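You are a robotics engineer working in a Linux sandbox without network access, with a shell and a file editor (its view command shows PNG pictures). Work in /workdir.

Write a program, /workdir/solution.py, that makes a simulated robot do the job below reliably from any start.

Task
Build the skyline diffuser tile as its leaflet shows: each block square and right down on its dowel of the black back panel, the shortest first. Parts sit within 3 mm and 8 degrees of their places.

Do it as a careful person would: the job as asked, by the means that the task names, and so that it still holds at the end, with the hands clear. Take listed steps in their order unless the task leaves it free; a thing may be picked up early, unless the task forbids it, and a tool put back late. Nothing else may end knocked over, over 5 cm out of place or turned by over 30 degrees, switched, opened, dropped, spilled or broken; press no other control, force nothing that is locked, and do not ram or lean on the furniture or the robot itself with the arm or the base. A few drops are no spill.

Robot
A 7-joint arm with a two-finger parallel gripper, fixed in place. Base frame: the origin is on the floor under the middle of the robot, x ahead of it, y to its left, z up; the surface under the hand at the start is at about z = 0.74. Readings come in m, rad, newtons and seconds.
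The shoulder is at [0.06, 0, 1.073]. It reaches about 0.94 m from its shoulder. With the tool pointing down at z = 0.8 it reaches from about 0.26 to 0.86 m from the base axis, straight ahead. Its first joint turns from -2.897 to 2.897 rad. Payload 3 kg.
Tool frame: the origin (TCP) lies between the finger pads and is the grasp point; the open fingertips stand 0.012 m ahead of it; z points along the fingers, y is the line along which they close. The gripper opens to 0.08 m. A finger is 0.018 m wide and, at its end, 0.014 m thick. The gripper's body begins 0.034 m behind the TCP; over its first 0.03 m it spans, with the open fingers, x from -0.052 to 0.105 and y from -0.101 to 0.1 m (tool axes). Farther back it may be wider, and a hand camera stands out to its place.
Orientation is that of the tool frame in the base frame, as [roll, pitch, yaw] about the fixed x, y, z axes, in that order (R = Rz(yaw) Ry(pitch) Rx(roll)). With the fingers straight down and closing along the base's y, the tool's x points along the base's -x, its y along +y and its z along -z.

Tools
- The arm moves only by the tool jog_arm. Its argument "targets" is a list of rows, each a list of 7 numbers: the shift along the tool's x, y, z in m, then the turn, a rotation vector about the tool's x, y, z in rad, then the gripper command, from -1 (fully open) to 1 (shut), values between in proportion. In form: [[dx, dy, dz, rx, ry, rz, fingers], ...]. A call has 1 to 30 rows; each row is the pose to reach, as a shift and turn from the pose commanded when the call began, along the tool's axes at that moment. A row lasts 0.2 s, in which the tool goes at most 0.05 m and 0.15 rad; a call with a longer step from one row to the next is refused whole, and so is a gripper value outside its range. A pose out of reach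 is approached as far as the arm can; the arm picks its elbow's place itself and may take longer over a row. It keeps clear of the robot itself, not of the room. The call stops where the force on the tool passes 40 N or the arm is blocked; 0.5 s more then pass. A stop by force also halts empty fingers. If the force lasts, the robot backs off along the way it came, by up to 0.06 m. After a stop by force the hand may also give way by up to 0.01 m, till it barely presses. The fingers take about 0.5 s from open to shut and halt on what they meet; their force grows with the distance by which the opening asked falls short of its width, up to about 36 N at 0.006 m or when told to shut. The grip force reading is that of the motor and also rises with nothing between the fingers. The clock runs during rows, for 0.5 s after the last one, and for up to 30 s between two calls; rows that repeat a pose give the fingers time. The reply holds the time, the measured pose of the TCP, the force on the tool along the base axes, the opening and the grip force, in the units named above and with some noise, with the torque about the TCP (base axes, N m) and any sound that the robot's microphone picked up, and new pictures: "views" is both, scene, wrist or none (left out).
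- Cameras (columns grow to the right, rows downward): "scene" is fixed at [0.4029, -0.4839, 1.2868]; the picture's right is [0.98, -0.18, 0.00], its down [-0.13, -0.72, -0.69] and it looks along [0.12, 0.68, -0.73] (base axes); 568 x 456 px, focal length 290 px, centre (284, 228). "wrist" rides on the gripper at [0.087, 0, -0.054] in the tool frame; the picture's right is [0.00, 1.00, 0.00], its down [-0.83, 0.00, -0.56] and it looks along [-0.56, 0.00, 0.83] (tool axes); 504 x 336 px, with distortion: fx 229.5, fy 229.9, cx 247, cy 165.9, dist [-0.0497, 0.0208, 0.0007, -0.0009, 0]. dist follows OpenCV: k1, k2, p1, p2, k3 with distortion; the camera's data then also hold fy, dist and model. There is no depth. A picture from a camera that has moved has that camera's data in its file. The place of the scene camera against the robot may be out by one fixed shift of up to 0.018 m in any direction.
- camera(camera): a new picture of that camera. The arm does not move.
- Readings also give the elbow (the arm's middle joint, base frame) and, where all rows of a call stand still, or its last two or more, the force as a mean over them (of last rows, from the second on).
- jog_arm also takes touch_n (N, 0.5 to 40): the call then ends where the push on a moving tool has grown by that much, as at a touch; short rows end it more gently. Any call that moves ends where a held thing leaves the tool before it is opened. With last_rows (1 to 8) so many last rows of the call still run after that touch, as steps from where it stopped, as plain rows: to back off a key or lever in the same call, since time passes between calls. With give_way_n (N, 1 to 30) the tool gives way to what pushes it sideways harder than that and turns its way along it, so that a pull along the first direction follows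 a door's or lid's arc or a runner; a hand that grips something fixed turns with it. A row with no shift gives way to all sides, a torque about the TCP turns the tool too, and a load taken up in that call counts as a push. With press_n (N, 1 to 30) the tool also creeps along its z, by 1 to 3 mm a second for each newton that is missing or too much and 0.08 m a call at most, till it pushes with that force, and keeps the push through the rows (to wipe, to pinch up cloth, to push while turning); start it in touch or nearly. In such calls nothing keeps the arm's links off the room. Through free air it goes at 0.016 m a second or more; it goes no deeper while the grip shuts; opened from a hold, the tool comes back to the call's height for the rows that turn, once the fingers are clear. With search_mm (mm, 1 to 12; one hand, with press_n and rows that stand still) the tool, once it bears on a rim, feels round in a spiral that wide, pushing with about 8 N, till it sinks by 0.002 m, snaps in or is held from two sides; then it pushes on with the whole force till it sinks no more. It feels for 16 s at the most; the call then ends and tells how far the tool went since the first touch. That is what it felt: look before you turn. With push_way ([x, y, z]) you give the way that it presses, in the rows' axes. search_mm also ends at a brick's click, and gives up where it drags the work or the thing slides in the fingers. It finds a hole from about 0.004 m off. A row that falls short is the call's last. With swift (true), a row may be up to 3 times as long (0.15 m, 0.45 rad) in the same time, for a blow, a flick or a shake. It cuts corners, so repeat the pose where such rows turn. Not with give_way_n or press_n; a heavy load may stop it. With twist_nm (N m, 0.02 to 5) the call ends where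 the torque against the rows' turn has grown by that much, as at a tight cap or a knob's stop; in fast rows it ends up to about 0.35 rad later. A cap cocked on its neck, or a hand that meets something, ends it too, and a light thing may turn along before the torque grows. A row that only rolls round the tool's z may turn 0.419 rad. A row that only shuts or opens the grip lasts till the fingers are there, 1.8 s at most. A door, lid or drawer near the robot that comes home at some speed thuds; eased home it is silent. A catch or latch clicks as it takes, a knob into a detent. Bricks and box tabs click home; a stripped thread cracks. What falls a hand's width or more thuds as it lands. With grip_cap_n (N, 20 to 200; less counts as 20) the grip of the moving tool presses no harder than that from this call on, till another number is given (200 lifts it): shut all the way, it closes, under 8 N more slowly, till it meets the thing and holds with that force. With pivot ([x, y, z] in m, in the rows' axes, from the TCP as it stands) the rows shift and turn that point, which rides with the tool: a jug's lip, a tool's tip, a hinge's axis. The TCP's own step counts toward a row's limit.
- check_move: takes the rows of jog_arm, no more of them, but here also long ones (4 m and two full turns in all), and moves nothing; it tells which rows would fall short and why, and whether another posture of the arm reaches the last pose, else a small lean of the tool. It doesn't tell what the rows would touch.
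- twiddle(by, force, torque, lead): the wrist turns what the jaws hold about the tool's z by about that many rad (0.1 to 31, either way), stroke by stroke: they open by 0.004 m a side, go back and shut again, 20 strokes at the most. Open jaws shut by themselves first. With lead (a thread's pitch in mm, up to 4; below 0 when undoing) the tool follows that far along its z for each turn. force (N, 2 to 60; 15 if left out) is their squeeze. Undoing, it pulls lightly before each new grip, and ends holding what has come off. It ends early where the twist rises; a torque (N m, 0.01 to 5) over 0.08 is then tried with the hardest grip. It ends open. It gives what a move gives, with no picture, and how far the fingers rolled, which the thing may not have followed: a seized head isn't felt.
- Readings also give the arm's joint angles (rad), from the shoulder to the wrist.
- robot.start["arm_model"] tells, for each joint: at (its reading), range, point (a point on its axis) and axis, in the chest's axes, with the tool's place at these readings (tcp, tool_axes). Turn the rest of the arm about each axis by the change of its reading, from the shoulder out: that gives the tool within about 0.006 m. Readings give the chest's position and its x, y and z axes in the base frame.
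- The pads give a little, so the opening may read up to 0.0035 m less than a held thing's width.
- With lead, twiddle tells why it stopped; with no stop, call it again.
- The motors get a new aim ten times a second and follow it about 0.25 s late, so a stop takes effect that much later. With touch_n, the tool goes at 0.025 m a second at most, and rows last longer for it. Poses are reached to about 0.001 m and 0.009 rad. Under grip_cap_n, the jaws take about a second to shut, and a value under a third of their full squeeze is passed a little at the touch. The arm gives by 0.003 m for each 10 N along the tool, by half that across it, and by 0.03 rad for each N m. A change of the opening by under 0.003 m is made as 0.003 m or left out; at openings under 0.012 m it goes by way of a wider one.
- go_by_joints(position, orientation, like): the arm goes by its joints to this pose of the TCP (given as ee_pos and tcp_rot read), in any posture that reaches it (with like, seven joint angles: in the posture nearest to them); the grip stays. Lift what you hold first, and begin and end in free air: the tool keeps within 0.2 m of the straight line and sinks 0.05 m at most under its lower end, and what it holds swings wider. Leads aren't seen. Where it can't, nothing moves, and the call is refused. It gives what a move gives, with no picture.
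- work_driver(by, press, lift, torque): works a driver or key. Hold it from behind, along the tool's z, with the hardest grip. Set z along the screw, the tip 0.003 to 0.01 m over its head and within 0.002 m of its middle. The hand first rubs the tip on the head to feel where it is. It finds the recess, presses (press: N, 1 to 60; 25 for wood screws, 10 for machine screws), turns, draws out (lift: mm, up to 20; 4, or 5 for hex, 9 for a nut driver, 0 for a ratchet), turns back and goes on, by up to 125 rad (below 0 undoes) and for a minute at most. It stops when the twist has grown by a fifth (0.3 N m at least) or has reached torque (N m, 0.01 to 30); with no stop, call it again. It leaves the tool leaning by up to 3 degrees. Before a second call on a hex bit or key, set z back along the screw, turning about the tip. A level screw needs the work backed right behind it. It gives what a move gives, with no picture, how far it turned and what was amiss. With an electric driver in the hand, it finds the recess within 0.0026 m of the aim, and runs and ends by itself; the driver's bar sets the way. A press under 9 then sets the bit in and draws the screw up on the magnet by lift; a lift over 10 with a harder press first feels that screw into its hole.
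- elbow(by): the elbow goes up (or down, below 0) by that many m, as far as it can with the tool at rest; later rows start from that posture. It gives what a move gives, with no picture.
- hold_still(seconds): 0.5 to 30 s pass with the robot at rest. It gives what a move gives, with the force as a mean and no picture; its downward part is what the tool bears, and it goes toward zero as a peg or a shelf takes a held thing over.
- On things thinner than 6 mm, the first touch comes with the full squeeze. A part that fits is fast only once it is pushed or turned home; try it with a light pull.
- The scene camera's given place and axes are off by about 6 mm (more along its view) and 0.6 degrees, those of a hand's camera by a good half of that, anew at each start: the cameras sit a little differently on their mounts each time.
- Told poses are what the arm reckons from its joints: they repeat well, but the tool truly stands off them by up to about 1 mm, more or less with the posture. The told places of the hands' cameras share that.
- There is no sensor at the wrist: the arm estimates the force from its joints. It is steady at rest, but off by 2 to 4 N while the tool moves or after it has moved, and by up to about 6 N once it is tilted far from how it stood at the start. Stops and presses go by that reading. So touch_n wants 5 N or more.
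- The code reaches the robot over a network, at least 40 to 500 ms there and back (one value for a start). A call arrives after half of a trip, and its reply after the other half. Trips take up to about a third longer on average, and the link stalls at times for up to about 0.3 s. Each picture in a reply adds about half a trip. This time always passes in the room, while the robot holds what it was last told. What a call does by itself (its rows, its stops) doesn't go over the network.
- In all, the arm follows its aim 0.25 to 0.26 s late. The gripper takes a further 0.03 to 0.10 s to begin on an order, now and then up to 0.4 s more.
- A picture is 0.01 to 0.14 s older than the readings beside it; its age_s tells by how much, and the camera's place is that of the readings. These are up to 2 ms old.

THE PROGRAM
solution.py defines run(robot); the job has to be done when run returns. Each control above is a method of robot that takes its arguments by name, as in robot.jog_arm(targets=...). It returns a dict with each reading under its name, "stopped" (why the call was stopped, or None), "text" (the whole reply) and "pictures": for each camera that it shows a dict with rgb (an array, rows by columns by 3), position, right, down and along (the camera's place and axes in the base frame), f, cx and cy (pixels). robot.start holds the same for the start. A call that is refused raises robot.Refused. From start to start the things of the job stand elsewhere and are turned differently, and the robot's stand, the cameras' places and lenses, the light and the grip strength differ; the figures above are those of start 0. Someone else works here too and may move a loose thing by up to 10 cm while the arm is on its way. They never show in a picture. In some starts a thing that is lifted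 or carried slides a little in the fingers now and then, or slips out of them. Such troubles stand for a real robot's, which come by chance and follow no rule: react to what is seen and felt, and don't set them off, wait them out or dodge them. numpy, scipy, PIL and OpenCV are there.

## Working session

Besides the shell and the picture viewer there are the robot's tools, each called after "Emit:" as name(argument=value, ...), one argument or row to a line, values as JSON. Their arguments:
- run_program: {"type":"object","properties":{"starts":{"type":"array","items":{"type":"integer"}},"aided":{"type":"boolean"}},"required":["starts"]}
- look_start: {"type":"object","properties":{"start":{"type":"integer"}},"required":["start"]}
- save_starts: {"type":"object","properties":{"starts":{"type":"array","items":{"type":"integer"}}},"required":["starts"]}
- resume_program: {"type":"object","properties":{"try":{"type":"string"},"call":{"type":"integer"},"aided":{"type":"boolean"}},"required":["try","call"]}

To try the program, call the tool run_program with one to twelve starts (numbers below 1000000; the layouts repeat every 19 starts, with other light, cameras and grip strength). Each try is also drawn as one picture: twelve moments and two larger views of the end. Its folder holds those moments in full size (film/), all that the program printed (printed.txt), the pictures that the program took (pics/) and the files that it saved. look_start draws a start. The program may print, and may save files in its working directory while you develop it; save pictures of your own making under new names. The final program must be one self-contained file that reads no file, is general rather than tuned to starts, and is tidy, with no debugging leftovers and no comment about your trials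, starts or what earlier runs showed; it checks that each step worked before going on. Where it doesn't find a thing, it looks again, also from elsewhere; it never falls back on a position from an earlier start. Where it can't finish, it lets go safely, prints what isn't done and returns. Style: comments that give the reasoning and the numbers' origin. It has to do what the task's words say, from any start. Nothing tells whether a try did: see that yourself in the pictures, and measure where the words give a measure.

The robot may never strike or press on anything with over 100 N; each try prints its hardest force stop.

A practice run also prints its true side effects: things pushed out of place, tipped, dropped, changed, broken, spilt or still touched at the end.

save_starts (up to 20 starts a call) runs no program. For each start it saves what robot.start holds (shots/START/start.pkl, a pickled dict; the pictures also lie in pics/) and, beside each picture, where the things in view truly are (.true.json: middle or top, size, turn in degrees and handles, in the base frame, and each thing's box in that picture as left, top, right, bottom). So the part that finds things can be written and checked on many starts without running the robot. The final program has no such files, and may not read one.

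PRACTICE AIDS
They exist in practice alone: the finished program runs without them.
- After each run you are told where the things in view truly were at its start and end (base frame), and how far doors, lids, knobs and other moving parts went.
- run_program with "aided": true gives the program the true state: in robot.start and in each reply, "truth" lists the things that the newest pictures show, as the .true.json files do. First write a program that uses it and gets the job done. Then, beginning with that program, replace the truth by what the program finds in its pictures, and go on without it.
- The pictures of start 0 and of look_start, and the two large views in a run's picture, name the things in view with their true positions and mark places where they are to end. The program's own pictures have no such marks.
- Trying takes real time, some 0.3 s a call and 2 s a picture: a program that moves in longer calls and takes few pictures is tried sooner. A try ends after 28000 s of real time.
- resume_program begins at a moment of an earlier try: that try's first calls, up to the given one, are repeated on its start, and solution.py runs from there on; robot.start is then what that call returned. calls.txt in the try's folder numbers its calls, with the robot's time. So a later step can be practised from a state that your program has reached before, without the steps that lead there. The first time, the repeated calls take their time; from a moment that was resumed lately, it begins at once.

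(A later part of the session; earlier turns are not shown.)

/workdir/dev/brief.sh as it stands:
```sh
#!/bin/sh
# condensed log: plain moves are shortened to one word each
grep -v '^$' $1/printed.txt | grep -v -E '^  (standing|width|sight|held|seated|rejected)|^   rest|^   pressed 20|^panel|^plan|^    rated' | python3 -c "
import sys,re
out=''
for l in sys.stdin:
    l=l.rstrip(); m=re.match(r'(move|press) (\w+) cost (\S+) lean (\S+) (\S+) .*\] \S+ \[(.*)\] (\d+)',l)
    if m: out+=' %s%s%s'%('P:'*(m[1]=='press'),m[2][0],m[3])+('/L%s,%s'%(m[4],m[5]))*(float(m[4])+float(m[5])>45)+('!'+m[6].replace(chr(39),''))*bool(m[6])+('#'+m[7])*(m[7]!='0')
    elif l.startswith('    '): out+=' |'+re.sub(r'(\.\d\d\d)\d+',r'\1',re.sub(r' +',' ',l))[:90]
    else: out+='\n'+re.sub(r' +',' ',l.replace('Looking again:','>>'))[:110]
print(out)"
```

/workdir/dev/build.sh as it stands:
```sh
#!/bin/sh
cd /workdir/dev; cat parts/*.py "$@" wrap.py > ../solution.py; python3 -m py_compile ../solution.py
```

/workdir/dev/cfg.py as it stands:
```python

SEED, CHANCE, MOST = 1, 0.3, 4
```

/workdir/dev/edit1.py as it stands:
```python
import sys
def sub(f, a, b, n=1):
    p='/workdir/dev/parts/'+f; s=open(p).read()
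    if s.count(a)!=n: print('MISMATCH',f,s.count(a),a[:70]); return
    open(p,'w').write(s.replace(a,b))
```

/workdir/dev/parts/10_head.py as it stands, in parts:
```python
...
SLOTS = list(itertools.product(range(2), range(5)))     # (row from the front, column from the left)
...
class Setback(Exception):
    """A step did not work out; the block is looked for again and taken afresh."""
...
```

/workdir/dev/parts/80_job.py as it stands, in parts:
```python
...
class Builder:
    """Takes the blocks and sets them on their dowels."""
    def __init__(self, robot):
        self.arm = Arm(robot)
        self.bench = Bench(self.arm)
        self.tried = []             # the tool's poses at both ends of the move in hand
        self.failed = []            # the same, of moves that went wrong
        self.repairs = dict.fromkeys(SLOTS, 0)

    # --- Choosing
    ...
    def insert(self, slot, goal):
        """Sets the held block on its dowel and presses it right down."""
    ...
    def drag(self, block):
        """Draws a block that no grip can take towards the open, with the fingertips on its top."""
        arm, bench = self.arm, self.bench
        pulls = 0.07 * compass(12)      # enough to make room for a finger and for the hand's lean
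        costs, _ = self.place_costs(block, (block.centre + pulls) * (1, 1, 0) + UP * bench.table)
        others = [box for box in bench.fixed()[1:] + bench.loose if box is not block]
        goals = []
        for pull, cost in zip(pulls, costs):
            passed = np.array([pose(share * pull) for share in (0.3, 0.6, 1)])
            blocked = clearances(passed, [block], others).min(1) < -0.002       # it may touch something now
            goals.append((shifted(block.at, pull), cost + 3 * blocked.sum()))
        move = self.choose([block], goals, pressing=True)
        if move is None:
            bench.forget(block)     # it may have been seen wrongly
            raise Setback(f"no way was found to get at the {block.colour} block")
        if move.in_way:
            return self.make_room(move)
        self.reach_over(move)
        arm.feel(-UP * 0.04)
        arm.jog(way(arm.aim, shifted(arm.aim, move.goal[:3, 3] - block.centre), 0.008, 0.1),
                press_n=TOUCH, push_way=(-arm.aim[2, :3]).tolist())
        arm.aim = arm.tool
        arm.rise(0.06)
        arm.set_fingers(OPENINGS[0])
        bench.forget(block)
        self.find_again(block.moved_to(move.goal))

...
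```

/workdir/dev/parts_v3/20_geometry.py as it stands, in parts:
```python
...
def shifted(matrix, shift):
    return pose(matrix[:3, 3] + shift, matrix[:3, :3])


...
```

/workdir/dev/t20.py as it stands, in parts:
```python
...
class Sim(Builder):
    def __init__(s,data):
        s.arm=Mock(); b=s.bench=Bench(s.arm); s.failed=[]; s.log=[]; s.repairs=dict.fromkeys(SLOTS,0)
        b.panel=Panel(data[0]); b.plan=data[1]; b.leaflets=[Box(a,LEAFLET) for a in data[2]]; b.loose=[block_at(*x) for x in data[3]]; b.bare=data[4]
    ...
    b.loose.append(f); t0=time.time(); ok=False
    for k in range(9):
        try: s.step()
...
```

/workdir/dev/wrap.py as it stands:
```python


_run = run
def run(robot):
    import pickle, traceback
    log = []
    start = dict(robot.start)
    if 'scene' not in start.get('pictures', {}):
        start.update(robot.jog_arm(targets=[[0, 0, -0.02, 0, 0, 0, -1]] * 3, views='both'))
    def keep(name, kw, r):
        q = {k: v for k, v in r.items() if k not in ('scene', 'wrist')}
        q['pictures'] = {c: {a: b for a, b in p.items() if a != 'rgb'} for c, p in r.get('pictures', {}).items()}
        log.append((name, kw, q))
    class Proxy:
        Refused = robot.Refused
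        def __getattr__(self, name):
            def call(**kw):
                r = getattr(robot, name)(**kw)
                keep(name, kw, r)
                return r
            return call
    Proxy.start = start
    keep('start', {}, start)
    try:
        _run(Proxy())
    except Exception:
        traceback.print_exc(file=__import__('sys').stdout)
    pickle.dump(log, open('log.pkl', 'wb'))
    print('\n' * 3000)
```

```bash
cd /workdir/dev; cat > /tmp/e7.py <<'E'
import sys; sys.path.insert(0,'/workdir/dev')
from edit1 import sub
F='80_job.py'
sub(F,'''        self.repairs = dict.fromkeys(SLOTS, 0)
''','''        self.dead_ends = []         # places where no grip could take a block
        self.repairs = dict.fromkeys(SLOTS, 0)
''')
sub(F,'''            goals.append((shifted(block.at, pull), cost + 3 * blocked.sum()))
''','''            again = sum(np.linalg.norm(block.centre + pull - place) < 0.05 for place in self.dead_ends)
            goals.append((shifted(block.at, pull), cost + 3 * blocked.sum() + 4 * again))
        self.dead_ends.append(block.centre)
''')
E
python3 /tmp/e7.py; sed -i 's/s.failed=\[\]; /s.failed=[]; s.dead_ends=[]; /; s/range(9):/range(12):/' t20.py; export OMP_NUM_THREADS=1 OPENBLAS_NUM_THREADS=1; (timeout 560 python3 t20.py 1 100 > /tmp/a1.txt 2>&1 &) ; timeout 550 python3 t20.py 3 100 > /tmp/a2.txt 2>&1; sleep 20; cat /tmp/a1.txt /tmp/a2.txt | cut -c1-190; ./build.sh
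```

```text
ok   lay 3 n 1 white tilt 180 at [-0.1   0.02] r 0.41 axis [0. 0.]: tS4 oS7 wL13 bS3 gS4 wS10 wI3 10s
ok   lay 18 n 9 brown tilt 90 at [ 0.12 -0.07] r 0.60 axis [0.6 0.8]: D5 D4 D4 D2 bL5 bS8 bI1 4s
ok   lay 7 n 0 white tilt 180 at [-0.08 -0.07] r 0.57 axis [0. 0.]: tS5 oS5 wL14 bS4 gS7 wS8 wI3 11s
100 of 100
ok   lay 15 n 5 teal tilt 90 at [-0.09  0.01] r 0.49 axis [0.3 1. ]: D1 tL9 bS3 gS5 tS7 tI1 5s
FAIL lay 18 n 7 grey tilt 90 at [ 0.18 -0.3 ] r 0.71 axis [0.9 0.4]: no way was found to get at the grey block 1s
99 of 100
```

Emit:
run_program(
  starts=[1007,1008,1013,1014,1019,1020,1021,1022],
)

```text
start 1007: the program ran to its end; ended at 435 s after 289 calls; force stops 0; side effects: none; picture: runs/021_start1007/film.png
truly, at the start (base frame, m): white diffuser block middle [0.758, 0.208, 0.754], turned 62.0 degrees; white diffuser block middle [0.557, -0.037, 0.754], turned -110.0 degrees; orange diffuser block middle [0.746, -0.25, 0.762], turned -167.0 degrees; orange diffuser block middle [0.556, 0.072, 0.762], turned -110.0 degrees; teal diffuser block middle [0.778, 0.105, 0.769], turned 23.0 degrees; teal diffuser block middle [0.584, -0.163, 0.769], turned -101.0 degrees; grey diffuser block middle [0.677, -0.327, 0.777], turned -84.0 degrees; grey diffuser block middle [0.498, 0.185, 0.777], turned 53.0 degrees; brown diffuser block middle [0.824, -0.144, 0.784], turned 94.0 degrees; brown diffuser block middle [0.619, 0.168, 0.784], turned -155.0 degrees
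truly, at the end (base frame, m): white diffuser block middle [0.711, -0.015, 0.766], turned -90.0 degrees; white diffuser block middle [0.669, 0.067, 0.766], turned -90.0 degrees; orange diffuser block middle [0.669, 0.026, 0.774], turned -90.0 degrees; orange diffuser block middle [0.711, -0.055, 0.774], turned 90.0 degrees; teal diffuser block middle [0.71, 0.067, 0.781], turned 0.0 degrees; teal diffuser block middle [0.669, -0.057, 0.781], turned -90.0 degrees; grey diffuser block middle [0.67, -0.014, 0.789], turned -178.0 degrees; grey diffuser block middle [0.71, -0.098, 0.789], turned 90.0 degrees; brown diffuser block middle [0.71, 0.026, 0.796], turned 90.0 degrees; brown diffuser block middle [0.669, -0.098, 0.796], turned -90.0 degrees; diffuser leaflet middle [1.004, -0.015, 0.873], turned -90.0 degrees

start 1008: the program ran to its end; ended at 488 s after 326 calls; force stops 0; side effects: none; picture: runs/021_start1008/film.png
truly, at the start (base frame, m): white diffuser block middle [0.618, 0.236, 0.754], turned 72.0 degrees; white diffuser block middle [0.38, -0.104, 0.754], turned -16.0 degrees; orange diffuser block middle [0.54, -0.35, 0.762], turned 112.0 degrees; orange diffuser block middle [0.418, 0.071, 0.762], turned -112.0 degrees; teal diffuser block middle [0.693, 0.172, 0.769], turned -64.0 degrees; teal diffuser block middle [0.459, -0.228, 0.769], turned -39.0 degrees; grey diffuser block middle [0.635, -0.278, 0.777], turned 134.0 degrees; grey diffuser block middle [0.503, 0.169, 0.777], turned -61.0 degrees; brown diffuser block middle [0.701, -0.14, 0.784], turned -39.0 degrees; brown diffuser block middle [0.404, 0.174, 0.784], turned -114.0 degrees
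truly, at the end (base frame, m): white diffuser block middle [0.561, -0.014, 0.766], turned -90.0 degrees; white diffuser block middle [0.519, 0.068, 0.766], turned 0.0 degrees; orange diffuser block middle [0.52, 0.027, 0.774], turned 180.0 degrees; orange diffuser block middle [0.561, -0.055, 0.774], turned 90.0 degrees; teal diffuser block middle [0.56, 0.067, 0.781], turned -90.0 degrees; teal diffuser block middle [0.519, -0.056, 0.781], turned 0.0 degrees; grey diffuser block middle [0.519, -0.014, 0.789], turned 90.0 degrees; grey diffuser block middle [0.56, -0.097, 0.789], turned -90.0 degrees; brown diffuser block middle [0.561, 0.026, 0.796], turned 180.0 degrees; brown diffuser block middle [0.519, -0.097, 0.796], turned -180.0 degrees; diffuser leaflet middle [0.854, -0.015, 0.873], turned -90.0 degrees

start 1013: the program ran to its end; ended at 506 s after 283 calls; force stops 0; side effects: none; picture: runs/021_start1013/film.png
truly, at the start (base frame, m): white diffuser block middle [0.332, 0.657, 0.754], turned -55.0 degrees; white diffuser block middle [0.436, 0.331, 0.754], turned 3.0 degrees; orange diffuser block middle [0.58, 0.199, 0.762], turned -100.0 degrees; orange diffuser block middle [0.287, 0.478, 0.762], turned -25.0 degrees; teal diffuser block middle [0.447, 0.646, 0.769], turned -48.0 degrees; teal diffuser block middle [0.301, 0.344, 0.769], turned -58.0 degrees; grey diffuser block middle [0.619, 0.35, 0.777], turned -99.0 degrees; grey diffuser block middle [0.242, 0.399, 0.777], turned 97.0 degrees; brown diffuser block middle [0.638, 0.438, 0.784], turned 121.0 degrees; brown diffuser block middle [0.192, 0.521, 0.784], turned -101.0 degrees; red scrap tray middle [0.626, 0.053, 0.752], turned -45.0 degrees
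truly, at the end (base frame, m): white diffuser block middle [0.355, 0.52, 0.766], turned -135.0 degrees; white diffuser block middle [0.442, 0.491, 0.766], turned -45.0 degrees; orange diffuser block middle [0.384, 0.491, 0.774], turned -45.0 degrees; orange diffuser block middle [0.472, 0.463, 0.774], turned -45.0 degrees; teal diffuser block middle [0.442, 0.433, 0.781], turned -45.0 degrees; teal diffuser block middle [0.384, 0.55, 0.781], turned -45.0 degrees; grey diffuser block middle [0.414, 0.462, 0.789], turned -45.0 degrees; grey diffuser block middle [0.5, 0.433, 0.789], turned 135.0 degrees; brown diffuser block middle [0.471, 0.404, 0.796], turned 135.0 degrees; brown diffuser block middle [0.413, 0.521, 0.796], turned 135.0 degrees; diffuser leaflet middle [0.69, 0.657, 0.873], turned -45.0 degrees

start 1014: the program ran to its end; ended at 485 s after 319 calls; force stops 0; side effects: none; picture: runs/021_start1014/film.png
truly, at the start (base frame, m): white diffuser block middle [0.361, 0.801, 0.754], turned -63.0 degrees; white diffuser block middle [0.378, 0.438, 0.754], turned 113.0 degrees; orange diffuser block middle [0.521, 0.343, 0.762], turned -7.0 degrees; orange diffuser block middle [0.293, 0.469, 0.762], turned -31.0 degrees; teal diffuser block middle [0.357, 0.692, 0.769], turned 129.0 degrees; teal diffuser block middle [0.374, 0.329, 0.769], turned 44.0 degrees; grey diffuser block middle [0.65, 0.297, 0.777], turned 18.0 degrees; grey diffuser block middle [0.16, 0.483, 0.777], turned -152.0 degrees; brown diffuser block middle [0.566, 0.493, 0.784], turned -33.0 degrees; brown diffuser block middle [0.256, 0.579, 0.784], turned 46.0 degrees
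truly, at the end (base frame, m): white diffuser block middle [0.442, 0.563, 0.766], turned -45.0 degrees; white diffuser block middle [0.354, 0.591, 0.766], turned 45.0 degrees; orange diffuser block middle [0.471, 0.534, 0.774], turned -45.0 degrees; orange diffuser block middle [0.384, 0.562, 0.774], turned -45.0 degrees; teal diffuser block middle [0.442, 0.505, 0.781], turned 135.0 degrees; teal diffuser block middle [0.384, 0.62, 0.781], turned 45.0 degrees; grey diffuser block middle [0.414, 0.534, 0.789], turned 134.0 degrees; grey diffuser block middle [0.5, 0.504, 0.789], turned -135.0 degrees; brown diffuser block middle [0.413, 0.591, 0.796], turned -45.0 degrees; brown diffuser block middle [0.471, 0.475, 0.796], turned 45.0 degrees; diffuser leaflet middle [0.625, 0.647, 0.873], turned -42.0 degrees

start 1019: the program ran to its end; ended at 546 s after 322 calls; force stops 0; side effects: none; picture: runs/021_start1019/film.png
truly, at the start (base frame, m): white diffuser block middle [0.582, 0.291, 0.754], turned 153.0 degrees; white diffuser block middle [0.415, 0.07, 0.754], turned -95.0 degrees; orange diffuser block middle [0.549, -0.189, 0.762], turned 178.0 degrees; orange diffuser block middle [0.434, 0.152, 0.762], turned -118.0 degrees; teal diffuser block middle [0.67, 0.243, 0.769], turned -75.0 degrees; teal diffuser block middle [0.339, -0.083, 0.769], turned -147.0 degrees; grey diffuser block middle [0.545, -0.314, 0.777], turned -40.0 degrees; grey diffuser block middle [0.32, 0.191, 0.777], turned -57.0 degrees; brown diffuser block middle [0.692, -0.122, 0.784], turned 14.0 degrees; brown diffuser block middle [0.506, 0.217, 0.784], turned 43.0 degrees; diffuser leaflet middle [0.856, 0.0, 0.873], turned -92.0 degrees
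truly, at the end (base frame, m): white diffuser block middle [0.561, 0.034, 0.766], turned -90.0 degrees; white diffuser block middle [0.519, 0.116, 0.766], turned -90.0 degrees; orange diffuser block middle [0.52, 0.075, 0.774], turned 0.0 degrees; orange diffuser block middle [0.561, -0.006, 0.774], turned 0.0 degrees; teal diffuser block middle [0.519, -0.006, 0.781], turned -180.0 degrees; teal diffuser block middle [0.561, 0.118, 0.781], turned -180.0 degrees; grey diffuser block middle [0.52, 0.034, 0.789], turned 90.0 degrees; grey diffuser block middle [0.56, -0.047, 0.789], turned -90.0 degrees; brown diffuser block middle [0.56, 0.076, 0.796], turned 0.0 degrees; brown diffuser block middle [0.519, -0.046, 0.796], turned 0.0 degrees; diffuser leaflet middle [0.856, 0.0, 0.873], turned -92.0 degrees

start 1020: the program ran to its end; ended at 444 s after 281 calls; force stops 0; side effects: none; picture: runs/021_start1020/film.png
truly, at the start (base frame, m): white diffuser block middle [0.195, 0.724, 0.754], turned -38.0 degrees; white diffuser block middle [0.315, 0.403, 0.754], turned 71.0 degrees; orange diffuser block middle [0.609, 0.348, 0.762], turned -31.0 degrees; orange diffuser block middle [0.247, 0.511, 0.762], turned 55.0 degrees; teal diffuser block middle [0.302, 0.722, 0.769], turned 1.0 degrees; teal diffuser block middle [0.374, 0.328, 0.769], turned 21.0 degrees; grey diffuser block middle [0.616, 0.48, 0.777], turned -141.0 degrees; grey diffuser block middle [0.166, 0.492, 0.777], turned 37.0 degrees; brown diffuser block middle [0.538, 0.515, 0.784], turned 148.0 degrees; brown diffuser block middle [0.119, 0.579, 0.784], turned -77.0 degrees
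truly, at the end (base frame, m): white diffuser block middle [0.373, 0.563, 0.766], turned -45.0 degrees; white diffuser block middle [0.285, 0.591, 0.766], turned 135.0 degrees; orange diffuser block middle [0.313, 0.562, 0.774], turned 45.0 degrees; orange diffuser block middle [0.401, 0.534, 0.774], turned 135.0 degrees; teal diffuser block middle [0.313, 0.621, 0.781], turned -45.0 degrees; teal diffuser block middle [0.372, 0.504, 0.781], turned 45.0 degrees; grey diffuser block middle [0.343, 0.534, 0.789], turned -135.0 degrees; grey diffuser block middle [0.43, 0.505, 0.789], turned 45.0 degrees; brown diffuser block middle [0.4, 0.475, 0.796], turned 135.0 degrees; brown diffuser block middle [0.342, 0.591, 0.796], turned -135.0 degrees; diffuser leaflet middle [0.519, 0.791, 0.873], turned -56.0 degrees

start 1021: the program ran to its end; ended at 570 s after 325 calls; force stops 0; side effects: none; picture: runs/021_start1021/film.png
truly, at the start (base frame, m): white diffuser block middle [0.398, 0.669, 0.754], turned 12.0 degrees; white diffuser block middle [0.341, 0.333, 0.754], turned 169.0 degrees; orange diffuser block middle [0.692, 0.285, 0.762], turned -140.0 degrees; orange diffuser block middle [0.255, 0.379, 0.762], turned -70.0 degrees; teal diffuser block middle [0.298, 0.68, 0.769], turned -179.0 degrees; teal diffuser block middle [0.43, 0.232, 0.769], turned -123.0 degrees; grey diffuser block middle [0.566, 0.378, 0.777], turned -48.0 degrees; grey diffuser block middle [0.194, 0.34, 0.777], turned -80.0 degrees; brown diffuser block middle [0.545, 0.301, 0.784], turned 106.0 degrees; brown diffuser block middle [0.183, 0.535, 0.784], turned -25.0 degrees
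truly, at the end (base frame, m): white diffuser block middle [0.408, 0.456, 0.766], turned 135.0 degrees; white diffuser block middle [0.32, 0.485, 0.766], turned -45.0 degrees; orange diffuser block middle [0.349, 0.456, 0.774], turned -45.0 degrees; orange diffuser block middle [0.436, 0.427, 0.774], turned 45.0 degrees; teal diffuser block middle [0.348, 0.514, 0.781], turned 135.0 degrees; teal diffuser block middle [0.407, 0.398, 0.781], turned -135.0 degrees; grey diffuser block middle [0.379, 0.428, 0.789], turned 44.0 degrees; grey diffuser block middle [0.465, 0.398, 0.789], turned -135.0 degrees; brown diffuser block middle [0.435, 0.369, 0.796], turned 135.0 degrees; brown diffuser block middle [0.377, 0.485, 0.796], turned -135.0 degrees; diffuser leaflet middle [0.653, 0.626, 0.873], turned -45.0 degrees

start 1022: the program ran to its end; ended at 1014 s after 526 calls; force stops 0; side effects: none; picture: runs/021_start1022/film.png
truly, at the start (base frame, m): white diffuser block middle [0.147, 0.674, 0.754], turned -131.0 degrees; white diffuser block middle [0.298, 0.389, 0.754], turned -50.0 degrees; orange diffuser block middle [0.548, 0.254, 0.762], turned 1.0 degrees; orange diffuser block middle [0.209, 0.492, 0.762], turned -76.0 degrees; teal diffuser block middle [0.255, 0.751, 0.769], turned 176.0 degrees; teal diffuser block middle [0.287, 0.267, 0.769], turned -11.0 degrees; grey diffuser block middle [0.593, 0.354, 0.777], turned -14.0 degrees; grey diffuser block middle [0.11, 0.408, 0.777], turned 133.0 degrees; brown diffuser block middle [0.432, 0.329, 0.784], turned -93.0 degrees; brown diffuser block middle [0.033, 0.53, 0.784], turned -25.0 degrees
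truly, at the end (base frame, m): white diffuser block middle [0.336, 0.527, 0.766], turned 135.0 degrees; white diffuser block middle [0.248, 0.556, 0.766], turned -44.0 degrees; orange diffuser block middle [0.366, 0.498, 0.774], turned -135.0 degrees; orange diffuser block middle [0.278, 0.527, 0.774], turned 45.0 degrees; teal diffuser block middle [0.277, 0.585, 0.781], turned -135.0 degrees; teal diffuser block middle [0.336, 0.469, 0.781], turned -45.0 degrees; grey diffuser block middle [0.393, 0.469, 0.789], turned -45.0 degrees; grey diffuser block middle [0.307, 0.498, 0.789], turned 135.0 degrees; brown diffuser block middle [0.365, 0.44, 0.796], turned -135.0 degrees; brown diffuser block middle [0.306, 0.556, 0.796], turned -45.0 degrees; diffuser leaflet middle [0.505, 0.635, 0.873], turned -43.0 degrees
```

```bash
cd /workdir/dev; for s in 1007 1008 1013 1014 1019 1020 1021 1022; do echo "== $s"; ./brief.sh ../runs/021_start$s | cut -c1-260; done; ls ../runs/021_start1022; head -20 judge.py
```

```text
== 1007
 w3.3
 slid? [-0.2, -0.3, -0.1, -0.2, 19.2, 0.2] share 0.98 w4.1 o1.3 o1.3 t0.4 t0.5 g0.9 g3.1 b0.9 b1.0
10 of 10 blocks are on their dowels.
== 1008
 w4.5
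>> the block slipped out of the fingers.
 examine white [ 0.449 -0.014 0.754] 4 | holes None 0.016 | found white [ 0.448 -0.013 0.754 ] [-0. -0. 1.] 0.63 w5.3 w5.5 o1.2 o1.9 t0.5 t2.9 g0.9 g0.8 b0.6 b3.5
10 of 10 blocks are on their dowels.
== 1013
 w4.0 w4.2 o1.2 o4.2 t0.5 t2.1 g1.0 g1.6 b0.6 b1.3
10 of 10 blocks are on their dowels.
== 1014
 w5.2 w30.0/L30,30!teal t4.2
 examine teal [0.489 0.256 0.769] 4 | holes None 0.031 | found teal [0.487 0.255 0.769 ] [-0. 0. 1.] 0.9 w14.0/L30,30
 slid? [3.2, 0.9, 2.0, 1.2, 173.3, -0.1] share 1.00 o1.3 o3.9 t0.8 t1.4 g1.1 g4.2 b0.6 b3.5
10 of 10 blocks are on their dowels.
== 1019
 w4.0 w22.2!brown b1.9
 examine brown [ 0.379 -0.246 0.784] 4 | holes None 0.014 | found brown [ 0.379 -0.243 0.784 ] [-0. -0. 1.] 0.7 w6.2 o1.3 o1.5 t0.8 t2.9 g0.8 g4.0 b0.7 b1.0
10 of 10 blocks are on their dowels.
== 1020
 w3.4 w4.5 o1.0 o2.4 t0.5 t0.7 g1.2 g1.3 b0.6
 slid? [-0.1, 0.1, 0.5, 0.4, -2.6, 0.3] share 0.85 b0.6
10 of 10 blocks are on their dowels.
== 1021
 w3.1 w18.6!teal t5.8
 examine teal [0.605 0.18 0.769] 4 | holes None 0.037 | found teal [0.604 0.178 0.769 ] [-0. 0. 1.] 0.8 w3.2 o2.1 o2.3 t0.5 t0.8 g1.0 g3.8 b0.6 b0.8
10 of 10 blocks are on their dowels.
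== 1022
 w3.8
>> the block slipped out of the fingers.
 examine white [0.245 0.564 0.754] 4 | holes None 0.020 | found white [0.247 0.556 0.766 ] [-0. -0. 1.] 0.65 w5.8 w4.0 o1.5 o3.4
>> the block slipped out of the fingers.
 examine orange [0.579 0.279 0.762] 4 | holes 0.563 0.090 | found orange [0.579 0.277 0.76 ] [0.57 0.82 0. ] 0.68 o5.1
 examine orange [0.232 0.401 0.76 ] 4 | holes 0.887 0.051 | found orange [0.233 0.400 0.76 ] [-0.92 0.39 -0. ] 0.82 o24.5/L30,43!grey g4.2
 examine grey [0.142 0.581 0.776] 4 | holes None 0.013 | found grey [0.142 0.580 0.776] [-0. 0. 1.] 0.74 o8.1/L30,43
 examine orange [0.202 0.4 0.764] 4 | holes None 0.022 | found orange [0.203 0.402 0.761] [-0. 0. 1.] 0.83 o3.6 t2.6 t4.9
>> the block slipped out of the fingers.
 examine teal [0.254 0.752 0.769] 4 | holes None 0.051 | found teal [0.254 0.750 0.769 ] [ 0. -0. 1.] 0.91 t8.9 g1.0 g2.0 b0.7 b3.0
 slid? [0.1, 0.5, 0.6, 3.0, -5.0, 0.2] share 0.90
10 of 10 blocks are on their dowels.
calls.txt
film
film.png
log.pkl
pics
printed.txt
solution.py
# prints, per run folder, the condensed log
import sys,subprocess
for d in sys.argv[1:]:
    print('==',d); print(subprocess.run(['/workdir/dev/brief.sh',d],capture_output=True,text=True).stdout)
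```

```bash
cd /workdir/dev; cat > trip.py <<'E'


_measure = Builder.measure_held
_trip = np.random.default_rng(5)
_tripped = []
def _tripping(self):
    _measure(self)
    import sys
    if sys._getframe(2).f_code.co_name != "put_away" and len(_tripped) < 4 and _trip.random() < (0.5 if sys._getframe(1).f_code.co_name == "set_down" else 0.12):
        _tripped.append(1)
        raise Setback("TRIP in " + sys._getframe(1).f_code.co_name)
Builder.measure_held = _tripping
E
echo "SEED, CHANCE, MOST = 2, 0.3, 4" > cfg.py; ./build.sh cfg.py trip.py drop.py
```

```text
(no output)
```

Emit:
run_program(
  starts=[7,9,12,18,2,3],
  aided=true,
)

```text
start 7: the program ran to its end; ended at 1079 s after 819 calls; force stops 0; side effects: none; picture: runs/022_start7/film.png
truly, at the start (base frame, m): white diffuser block middle [0.361, 0.801, 0.754], turned -63.0 degrees; white diffuser block middle [0.378, 0.438, 0.754], turned 113.0 degrees; orange diffuser block middle [0.521, 0.343, 0.762], turned -7.0 degrees; orange diffuser block middle [0.293, 0.469, 0.762], turned -31.0 degrees; teal diffuser block middle [0.357, 0.692, 0.769], turned 129.0 degrees; teal diffuser block middle [0.374, 0.329, 0.769], turned 44.0 degrees; grey diffuser block middle [0.65, 0.297, 0.777], turned 18.0 degrees; grey diffuser block middle [0.16, 0.483, 0.777], turned -152.0 degrees; brown diffuser block middle [0.566, 0.493, 0.784], turned -33.0 degrees; brown diffuser block middle [0.256, 0.579, 0.784], turned 46.0 degrees
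truly, at the end (base frame, m): white diffuser block middle [0.361, 0.801, 0.754], turned -63.0 degrees; white diffuser block middle [0.355, 0.591, 0.766], turned 44.0 degrees; orange diffuser block middle [0.521, 0.343, 0.762], turned -7.0 degrees; orange diffuser block middle [0.312, 0.514, 0.76], turned -47.0 degrees; teal diffuser block middle [0.37, 0.437, 0.76], turned -35.0 degrees; teal diffuser block middle [0.374, 0.329, 0.769], turned 44.0 degrees; grey diffuser block middle [0.65, 0.297, 0.777], turned 18.0 degrees; grey diffuser block middle [0.16, 0.483, 0.777], turned -152.0 degrees; brown diffuser block middle [0.566, 0.493, 0.784], turned -33.0 degrees; brown diffuser block middle [0.256, 0.579, 0.784], turned 46.0 degrees; diffuser leaflet middle [0.628, 0.649, 0.873], turned -43.0 degrees

start 9: the program ran to its end; ended at 1744 s after 1018 calls; force stops 0; side effects: none; picture: runs/022_start9/film.png
truly, at the start (base frame, m): white diffuser block middle [0.242, 0.727, 0.754], turned 57.0 degrees; white diffuser block middle [0.315, 0.441, 0.754], turned -40.0 degrees; orange diffuser block middle [0.536, 0.313, 0.762], turned 46.0 degrees; orange diffuser block middle [0.26, 0.404, 0.762], turned 132.0 degrees; teal diffuser block middle [0.327, 0.767, 0.769], turned -59.0 degrees; teal diffuser block middle [0.322, 0.356, 0.769], turned -35.0 degrees; grey diffuser block middle [0.579, 0.246, 0.777], turned -117.0 degrees; grey diffuser block middle [0.175, 0.567, 0.777], turned -71.0 degrees; brown diffuser block middle [0.533, 0.524, 0.784], turned 58.0 degrees; brown diffuser block middle [0.212, 0.643, 0.784], turned 141.0 degrees; red scrap tray middle [0.555, 0.124, 0.752], turned -45.0 degrees; microphone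 capsule middle [0.732, 0.244, 0.753], turned -45.0 degrees; microphone sleeve middle [0.788, 0.188, 0.77], turned -45.0 degrees
truly, at the end (base frame, m): white diffuser block middle [0.372, 0.562, 0.766], turned -45.0 degrees; white diffuser block middle [0.285, 0.591, 0.766], turned -134.0 degrees; orange diffuser block middle [0.313, 0.563, 0.774], turned -135.0 degrees; orange diffuser block middle [0.401, 0.534, 0.774], turned 135.0 degrees; teal diffuser block middle [0.313, 0.621, 0.781], turned -134.0 degrees; teal diffuser block middle [0.372, 0.505, 0.781], turned 135.0 degrees; grey diffuser block middle [0.429, 0.505, 0.789], turned -135.0 degrees; grey diffuser block middle [0.342, 0.534, 0.789], turned 46.0 degrees; brown diffuser block middle [0.401, 0.475, 0.796], turned 45.0 degrees; brown diffuser block middle [0.342, 0.591, 0.796], turned -45.0 degrees; diffuser leaflet middle [0.531, 0.821, 0.873], turned -45.0 degrees

start 12: the program ran to its end; ended at 1220 s after 665 calls; force stops 0; side effects: none; picture: runs/022_start12/film.png
truly, at the start (base frame, m): white diffuser block middle [0.582, 0.291, 0.754], turned 153.0 degrees; white diffuser block middle [0.415, 0.07, 0.754], turned -95.0 degrees; orange diffuser block middle [0.549, -0.189, 0.762], turned 178.0 degrees; orange diffuser block middle [0.434, 0.152, 0.762], turned -118.0 degrees; teal diffuser block middle [0.67, 0.243, 0.769], turned -75.0 degrees; teal diffuser block middle [0.339, -0.083, 0.769], turned -147.0 degrees; grey diffuser block middle [0.545, -0.314, 0.777], turned -40.0 degrees; grey diffuser block middle [0.32, 0.191, 0.777], turned -57.0 degrees; brown diffuser block middle [0.692, -0.122, 0.784], turned 14.0 degrees; brown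 diffuser block middle [0.506, 0.217, 0.784], turned 43.0 degrees; red scrap tray middle [0.38, -0.405, 0.752], turned -90.0 degrees
truly, at the end (base frame, m): white diffuser block middle [0.561, 0.035, 0.766], turned -90.0 degrees; white diffuser block middle [0.52, 0.116, 0.766], turned 0.0 degrees; orange diffuser block middle [0.519, 0.075, 0.774], turned 0.0 degrees; orange diffuser block middle [0.561, -0.006, 0.774], turned -180.0 degrees; teal diffuser block middle [0.519, -0.006, 0.781], turned -180.0 degrees; teal diffuser block middle [0.561, 0.118, 0.781], turned 90.0 degrees; grey diffuser block middle [0.52, 0.034, 0.789], turned 89.0 degrees; grey diffuser block middle [0.56, -0.047, 0.789], turned -90.0 degrees; brown diffuser block middle [0.519, -0.046, 0.796], turned 0.0 degrees; brown diffuser block middle [0.56, 0.076, 0.796], turned 0.0 degrees; diffuser leaflet middle [0.856, 0.0, 0.873], turned -92.0 degrees; red scrap tray middle [0.38, -0.405, 0.752], turned -90.0 degrees

start 18: the program ran to its end; ended at 2107 s after 1174 calls; force stops 1, the hardest at 40 N; side effects: none; picture: runs/022_start18/film.png
truly, at the start (base frame, m): white diffuser block middle [0.568, 0.242, 0.754], turned -120.0 degrees; white diffuser block middle [0.313, 0.028, 0.754], turned 61.0 degrees; orange diffuser block middle [0.62, -0.309, 0.762], turned -90.0 degrees; orange diffuser block middle [0.4, 0.051, 0.762], turned 20.0 degrees; teal diffuser block middle [0.66, 0.197, 0.769], turned -60.0 degrees; teal diffuser block middle [0.461, -0.127, 0.769], turned 131.0 degrees; grey diffuser block middle [0.681, -0.241, 0.777], turned 3.0 degrees; grey diffuser block middle [0.324, 0.137, 0.777], turned -123.0 degrees;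 brown diffuser block middle [0.626, -0.152, 0.784], turned -115.0 degrees; brown diffuser block middle [0.432, 0.19, 0.784], turned -34.0 degrees; red scrap tray middle [0.38, -0.405, 0.752], turned -90.0 degrees; microphone capsule middle [0.59, -0.445, 0.753], turned -90.0 degrees; microphone sleeve middle [0.59, -0.525, 0.77], turned -90.0 degrees
truly, at the end (base frame, m): white diffuser block middle [0.519, 0.117, 0.766], turned 90.0 degrees; white diffuser block middle [0.561, 0.035, 0.766], turned 0.0 degrees; orange diffuser block middle [0.561, -0.006, 0.774], turned 90.0 degrees; orange diffuser block middle [0.52, 0.076, 0.774], turned 180.0 degrees; teal diffuser block middle [0.56, 0.118, 0.781], turned -1.0 degrees; teal diffuser block middle [0.52, -0.006, 0.781], turned -90.0 degrees; grey diffuser block middle [0.56, -0.047, 0.789], turned 90.0 degrees; grey diffuser block middle [0.52, 0.035, 0.789], turned 90.0 degrees; brown diffuser block middle [0.561, 0.077, 0.796], turned -90.0 degrees; brown diffuser block middle [0.519, -0.047, 0.796], turned -90.0 degrees; diffuser leaflet middle [0.81, 0.027, 0.873], turned -89.0 degrees

start 2: the program ran to its end; ended at 1079 s after 626 calls; force stops 0; side effects: none; picture: runs/022_start2/film.png
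truly, at the start (base frame, m): white diffuser block middle [0.298, 0.552, 0.754], turned -120.0 degrees; white diffuser block middle [0.391, 0.29, 0.754], turned -2.0 degrees; orange diffuser block middle [0.671, 0.141, 0.762], turned -19.0 degrees; orange diffuser block middle [0.287, 0.289, 0.762], turned 130.0 degrees; teal diffuser block middle [0.401, 0.605, 0.769], turned -90.0 degrees; teal diffuser block middle [0.423, 0.201, 0.769], turned -49.0 degrees; grey diffuser block middle [0.67, 0.354, 0.777], turned -17.0 degrees; grey diffuser block middle [0.205, 0.3, 0.777], turned -65.0 degrees; brown diffuser block middle [0.601, 0.414, 0.784], turned 150.0 degrees; brown diffuser block middle [0.312, 0.383, 0.784], turned 32.0 degrees; diffuser leaflet middle [0.703, 0.584, 0.873], turned -44.0 degrees
truly, at the end (base frame, m): white diffuser block middle [0.355, 0.45, 0.766], turned -45.0 degrees; white diffuser block middle [0.442, 0.421, 0.766], turned -45.0 degrees; orange diffuser block middle [0.384, 0.421, 0.774], turned 45.0 degrees; orange diffuser block middle [0.471, 0.393, 0.774], turned -45.0 degrees; teal diffuser block middle [0.443, 0.364, 0.781], turned 45.0 degrees; teal diffuser block middle [0.385, 0.479, 0.781], turned -45.0 degrees; grey diffuser block middle [0.413, 0.391, 0.789], turned 135.0 degrees; grey diffuser block middle [0.501, 0.363, 0.789], turned 45.0 degrees; brown diffuser block middle [0.471, 0.334, 0.796], turned 135.0 degrees; brown diffuser block middle [0.413, 0.45, 0.796], turned 45.0 degrees; diffuser leaflet middle [0.703, 0.584, 0.873], turned -44.0 degrees

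start 3: the program ran to its end; ended at 1566 s after 1036 calls; force stops 0; side effects: none; picture: runs/022_start3/film.png
truly, at the start (base frame, m): white diffuser block middle [0.566, 0.321, 0.754], turned 24.0 degrees; white diffuser block middle [0.438, 0.16, 0.754], turned 101.0 degrees; orange diffuser block middle [0.483, -0.061, 0.762], turned 172.0 degrees; orange diffuser block middle [0.375, 0.137, 0.762], turned -85.0 degrees; teal diffuser block middle [0.65, 0.366, 0.769], turned -65.0 degrees; teal diffuser block middle [0.461, 0.022, 0.769], turned -108.0 degrees; grey diffuser block middle [0.65, -0.072, 0.777], turned -95.0 degrees; grey diffuser block middle [0.354, 0.218, 0.777], turned -36.0 degrees; brown diffuser block middle [0.556, -0.061, 0.784], turned 97.0 degrees; brown diffuser block middle [0.382, 0.338, 0.784], turned 148.0 degrees; red scrap tray middle [0.38, -0.305, 0.752], turned -90.0 degrees; microphone capsule middle [0.59, -0.345, 0.753], turned -90.0 degrees; microphone sleeve middle [0.59, -0.425, 0.77], turned -90.0 degrees
truly, at the end (base frame, m): white diffuser block middle [0.52, 0.217, 0.766], turned -180.0 degrees; white diffuser block middle [0.561, 0.135, 0.766], turned 180.0 degrees; orange diffuser block middle [0.468, -0.072, 0.762], turned 170.0 degrees; orange diffuser block middle [0.52, 0.175, 0.774], turned -90.0 degrees; teal diffuser block middle [0.65, 0.366, 0.769], turned -65.0 degrees; teal diffuser block middle [0.456, 0.025, 0.769], turned -115.0 degrees; grey diffuser block middle [0.656, -0.062, 0.76], turned 132.0 degrees; grey diffuser block middle [0.469, 0.31, 0.777], turned 58.0 degrees; brown diffuser block middle [0.516, -0.028, 0.76], turned -49.0 degrees; brown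 diffuser block middle [0.382, 0.338, 0.784], turned 148.0 degrees
```

```bash
cd /workdir/dev; for s in 7 3; do echo "== $s"; ./brief.sh ../runs/022_start$s | cut -c1-220 | head -70; done
```

```text
== 7
 w5.2 w30.0/L30,30!teal t4.2
DROP at row 6 of 20
>> the block slipped out of the fingers.
 examine teal [0.361 0.697 0.769] 4 | holes None 0.022 | found teal [0.361 0.696 0.769 ] [ 0. -0. 1.] 0.85 w30.0/L30,30!teal t5.7
DROP at row 10 of 20
>> the block slipped out of the fingers.
 examine teal [0.426 0.679 0.76 ] 4 | tumbled 0.72 | holes None 0.586 | found teal [0.428 0.659 0.766] [-0.26 0.93 -0.26] 0.72 P:t17.9
 examine teal [0.367 0.695 0.767] 4 | holes 0.955 0.032 | found teal [0.373 0.701 0.76 ] [-0.62 0.79 0. ] 0.84 P:t10.0
 examine teal [0.304 0.701 0.76 ] 4 | holes 0.792 0.033 | found teal [0.304 0.702 0.76 ] [-0.62 0.78 0. ] 0.82 t6.2
 examine teal [0.37 0.438 0.76 ] 4 | holes 0.819 0.082 | found teal [0.370 0.436 0.76 ] [-0.82 0.58 0. ] 0.86 t25.8/L30,46!orange o4.2
>> the block slipped out of the fingers.
 examine orange [0.312 0.513 0.762] 4 | holes 0.615 0.068 | found orange [0.312 0.513 0.76 ] [0.72 0.69 0. ] 0.79 t26.0/L30,46!orange
>> a orange block is in the way and cannot be moved. t26.0/L30,46!orange
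>> a orange block is in the way and cannot be moved. t26.0/L30,46!orange
>> a orange block is in the way and cannot be moved. t26.1/L30,46!orange
>> a orange block is in the way and cannot be moved. t26.0/L30,46!orange
>> a orange block is in the way and cannot be moved. t26.1/L30,46!orange
>> a orange block is in the way and cannot be moved. t26.1/L30,46!orange
>> a orange block is in the way and cannot be moved. t26.0/L30,46!orange
>> a orange block is in the way and cannot be moved. t26.0/L30,46!orange
>> a orange block is in the way and cannot be moved. t26.0/L30,46!orange
>> a orange block is in the way and cannot be moved. t26.0/L30,46!orange
>> a orange block is in the way and cannot be moved. t26.1/L30,46!orange
>> a orange block is in the way and cannot be moved. t26.1/L30,46!orange
>> a orange block is in the way and cannot be moved. t26.0/L30,46!orange
>> a orange block is in the way and cannot be moved. t26.0/L30,46!orange
>> a orange block is in the way and cannot be moved. t26.0/L30,46!orange
>> a orange block is in the way and cannot be moved. t26.0/L30,46!orange
>> a orange block is in the way and cannot be moved. t26.1/L30,46!orange
>> a orange block is in the way and cannot be moved. t26.0/L30,46!orange
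>> a orange block is in the way and cannot be moved. t26.1/L30,46!orange
>> a orange block is in the way and cannot be moved. t26.0/L30,46!orange
>> a orange block is in the way and cannot be moved. t26.1/L30,46!orange
>> a orange block is in the way and cannot be moved. t26.1/L30,46!orange
>> a orange block is in the way and cannot be moved. t26.0/L30,46!orange
>> a orange block is in the way and cannot be moved. t26.1/L30,46!orange
>> a orange block is in the way and cannot be moved. t26.0/L30,46!orange
>> a orange block is in the way and cannot be moved. t26.0/L30,46!orange
>> a orange block is in the way and cannot be moved. t26.1/L30,46!orange
>> a orange block is in the way and cannot be moved. t26.1/L30,46!orange
>> a orange block is in the way and cannot be moved. t26.0/L30,46!orange
>> a orange block is in the way and cannot be moved. t26.0/L30,46!orange
>> a orange block is in the way and cannot be moved. t26.0/L30,46!orange
>> a orange block is in the way and cannot be moved. t26.1/L30,46!orange
>> a orange block is in the way and cannot be moved. t26.0/L30,46!orange
>> a orange block is in the way and cannot be moved. t26.0/L30,46!orange
>> a orange block is in the way and cannot be moved.
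Stopping: many tries in a row have brought no progress.
Not done: the orange block is missing from place 2 from the left in the front row.
Not done: the grey block is missing from place 3 from the left in the front row.
Not done: the teal block is missing from place 4 from the left in the front row.
Not done: the brown block is missing from place 5 from the left in the front row.
Not done: the teal block is missing from place 1 from the left in the back row.
Not done: the brown block is missing from place 2 from the left in the back row.
Not done: the white block is missing from place 3 from the left in the back row.
Not done: the orange block is missing from place 4 from the left in the back row.
Not done: the grey block is missing from place 5 from the left in the back row.
1 of 10 blocks are on their dowels.
== 3
 w2.9
>> the block slipped out of the fingers.
 gone? white [0.438 0.161 0.754] 0.29 2.0
 examine white [0.424 0.16 0.754] 4 | holes None 0.028 | found white [0.424 0.159 0.754 ] [-0. 0. 1.] 0.65
 examine white [0.464 0.195 0.754] 4 | tumbled 0.43 | holes 0.098 0.053 | found white [0.46 0.196 0.76 ] [ 1. -0.01 0. ] 0.51 w11.2/L20,48
 examine white [ 0.531 -0.205 0.758] 4 | tumbled 0.5 | holes None 0.015 | found white [ 0.529 -0.201 0.754 ] [-0. 0. 1.] 0.55 w3.5
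DROP at row 9 of 20
>> the block slipped out of the fingers.
 examine white [ 0.543 -0.158 0.754] 4 | tumbled 0.47 | holes None 0.040 | found white [ 0.542 -0.158 0.754 ] [0. 0. 1.] 0.52 w5.7 w19.9!orange o19.0!grey g3.9
>> the block slipped out of the fingers.
 examine grey [0.469 0.31 0.777] 4 | holes None 0.019 | found grey [0.468 0.310 0.776] [-0. 0. 1.] 0.67 w4.5 o1.8 o17.4!brown b1.3
>> the block slipped out of the fingers.
 gone? orange [ 0.482 -0.059 0.762] 0.25 1.79
 examine orange [ 0.467 -0.071 0.762] 4
 gone? teal [0.46 0.023 0.769] 0.4 3.44 | holes None 0.022 | found orange [ 0.467 -0.071 0.761] [-0. 0. 1.] 0.73
 examine teal [0.455 0.027 0.76 ] 4 | holes None 0.034 | found teal [0.455 0.026 0.769 ] [-0. 0. 1.] 0.68
 examine brown [ 0.905 -0.249 0.76 ] 0
 examine brown [ 0.869 -0.222 0.76 ] 1
 examine brown [0.497 0.003 0.76 ] 4 | tumbled 0.45 | holes None None | found brown [ 0.515 -0.027 0.759] [ 0.67 -0.74 -0. ] 0.45 b25.7/L40,50!grey g2.8
>> the grey block is not where it was.
 examine grey [ 0.637 -0. 0.777] 4 | holes None 0.021 | found grey [ 6.370e-01 -6.000e-04 7.765e-01] [-0. 0. 1.] 0.61 b25.7/L40,50!grey g2.7
DROP at row 4 of 20
>> the block slipped out of the fingers.
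 examine grey [ 0.641 -0.045 0.76 ] 4 | tumbled 0.49 | holes None 0.258 | found grey [ 0.655 -0.061 0.76 ] [ 0.67 -0.74 0. ] 0.54 b25.7/L40,50!grey
>> a grey block is in the way and cannot be moved. b25.7/L40,50!grey
>> a grey block is in the way and cannot be moved. b25.7/L40,50!grey
>> a grey block is in the way and cannot be moved. b25.7/L40,50!grey
>> a grey block is in the way and cannot be moved. b25.7/L40,50!grey
>> a grey block is in the way and cannot be moved. b25.7/L40,50!grey
>> a grey block is in the way and cannot be moved. b25.7/L40,50!grey
>> a grey block is in the way and cannot be moved. b25.7/L40,50!grey
>> a grey block is in the way and cannot be moved. b25.7/L40,50!grey
>> a grey block is in the way and cannot be moved. b25.7/L40,50!grey
>> a grey block is in the way and cannot be moved. b25.7/L40,50!grey
>> a grey block is in the way and cannot be moved. b25.7/L40,50!grey
>> a grey block is in the way and cannot be moved. b25.7/L40,50!grey
>> a grey block is in the way and cannot be moved. b25.7/L40,50!grey
>> a grey block is in the way and cannot be moved. b25.7/L40,50!grey
>> a grey block is in the way and cannot be moved. b25.7/L40,50!grey
>> a grey block is in the way and cannot be moved. b25.7/L40,50!grey
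>> a grey block is in the way and cannot be moved. b25.7/L40,50!grey
>> a grey block is in the way and cannot be moved. b25.7/L40,50!grey
>> a grey block is in the way and cannot be moved. b25.7/L40,50!grey
>> a grey block is in the way and cannot be moved. b25.7/L40,50!grey
>> a grey block is in the way and cannot be moved. b25.7/L40,50!grey
>> a grey block is in the way and cannot be moved. b25.7/L40,50!grey
>> a grey block is in the way and cannot be moved. b25.7/L40,50!grey
>> a grey block is in the way and cannot be moved. b25.7/L40,50!grey
>> a grey block is in the way and cannot be moved. b25.7/L40,50!grey
>> a grey block is in the way and cannot be moved. b25.7/L40,50!grey
>> a grey block is in the way and cannot be moved. b25.7/L40,50!grey
>> a grey block is in the way and cannot be moved. b25.7/L40,50!grey
>> a grey block is in the way and cannot be moved. b25.7/L40,50!grey
>> a grey block is in the way and cannot be moved. b25.7/L40,50!grey
>> a grey block is in the way and cannot be moved. b25.7/L40,50!grey
>> a grey block is in the way and cannot be moved. b25.7/L40,50!grey
>> a grey block is in the way and cannot be moved. b25.7/L40,50!grey
>> a grey block is in the way and cannot be moved. b25.7/L40,50!grey
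>> a grey block is in the way and cannot be moved. b25.7/L40,50!grey
>> a grey block is in the way and cannot be moved. b25.7/L40,50!grey
>> a grey block is in the way and cannot be moved. b25.7/L40,50!grey
>> a grey block is in the way and cannot be moved.
Stopping: many tries in a row have brought no progress.
Not done: the grey block is missing from place 3 from the left in the front row.
Not done: the teal block is missing from place 4 from the left in the front row.
Not done: the brown block is missing from place 5 from the left in the front row.
Not done: the teal block is missing from place 1 from the left in the back row.
Not done: the brown block is missing from place 2 from the left in the back row.
Not done: the orange block is missing from place 4 from the left in the back row.
Not done: the grey block is missing from place 5 from the left in the back row.
```

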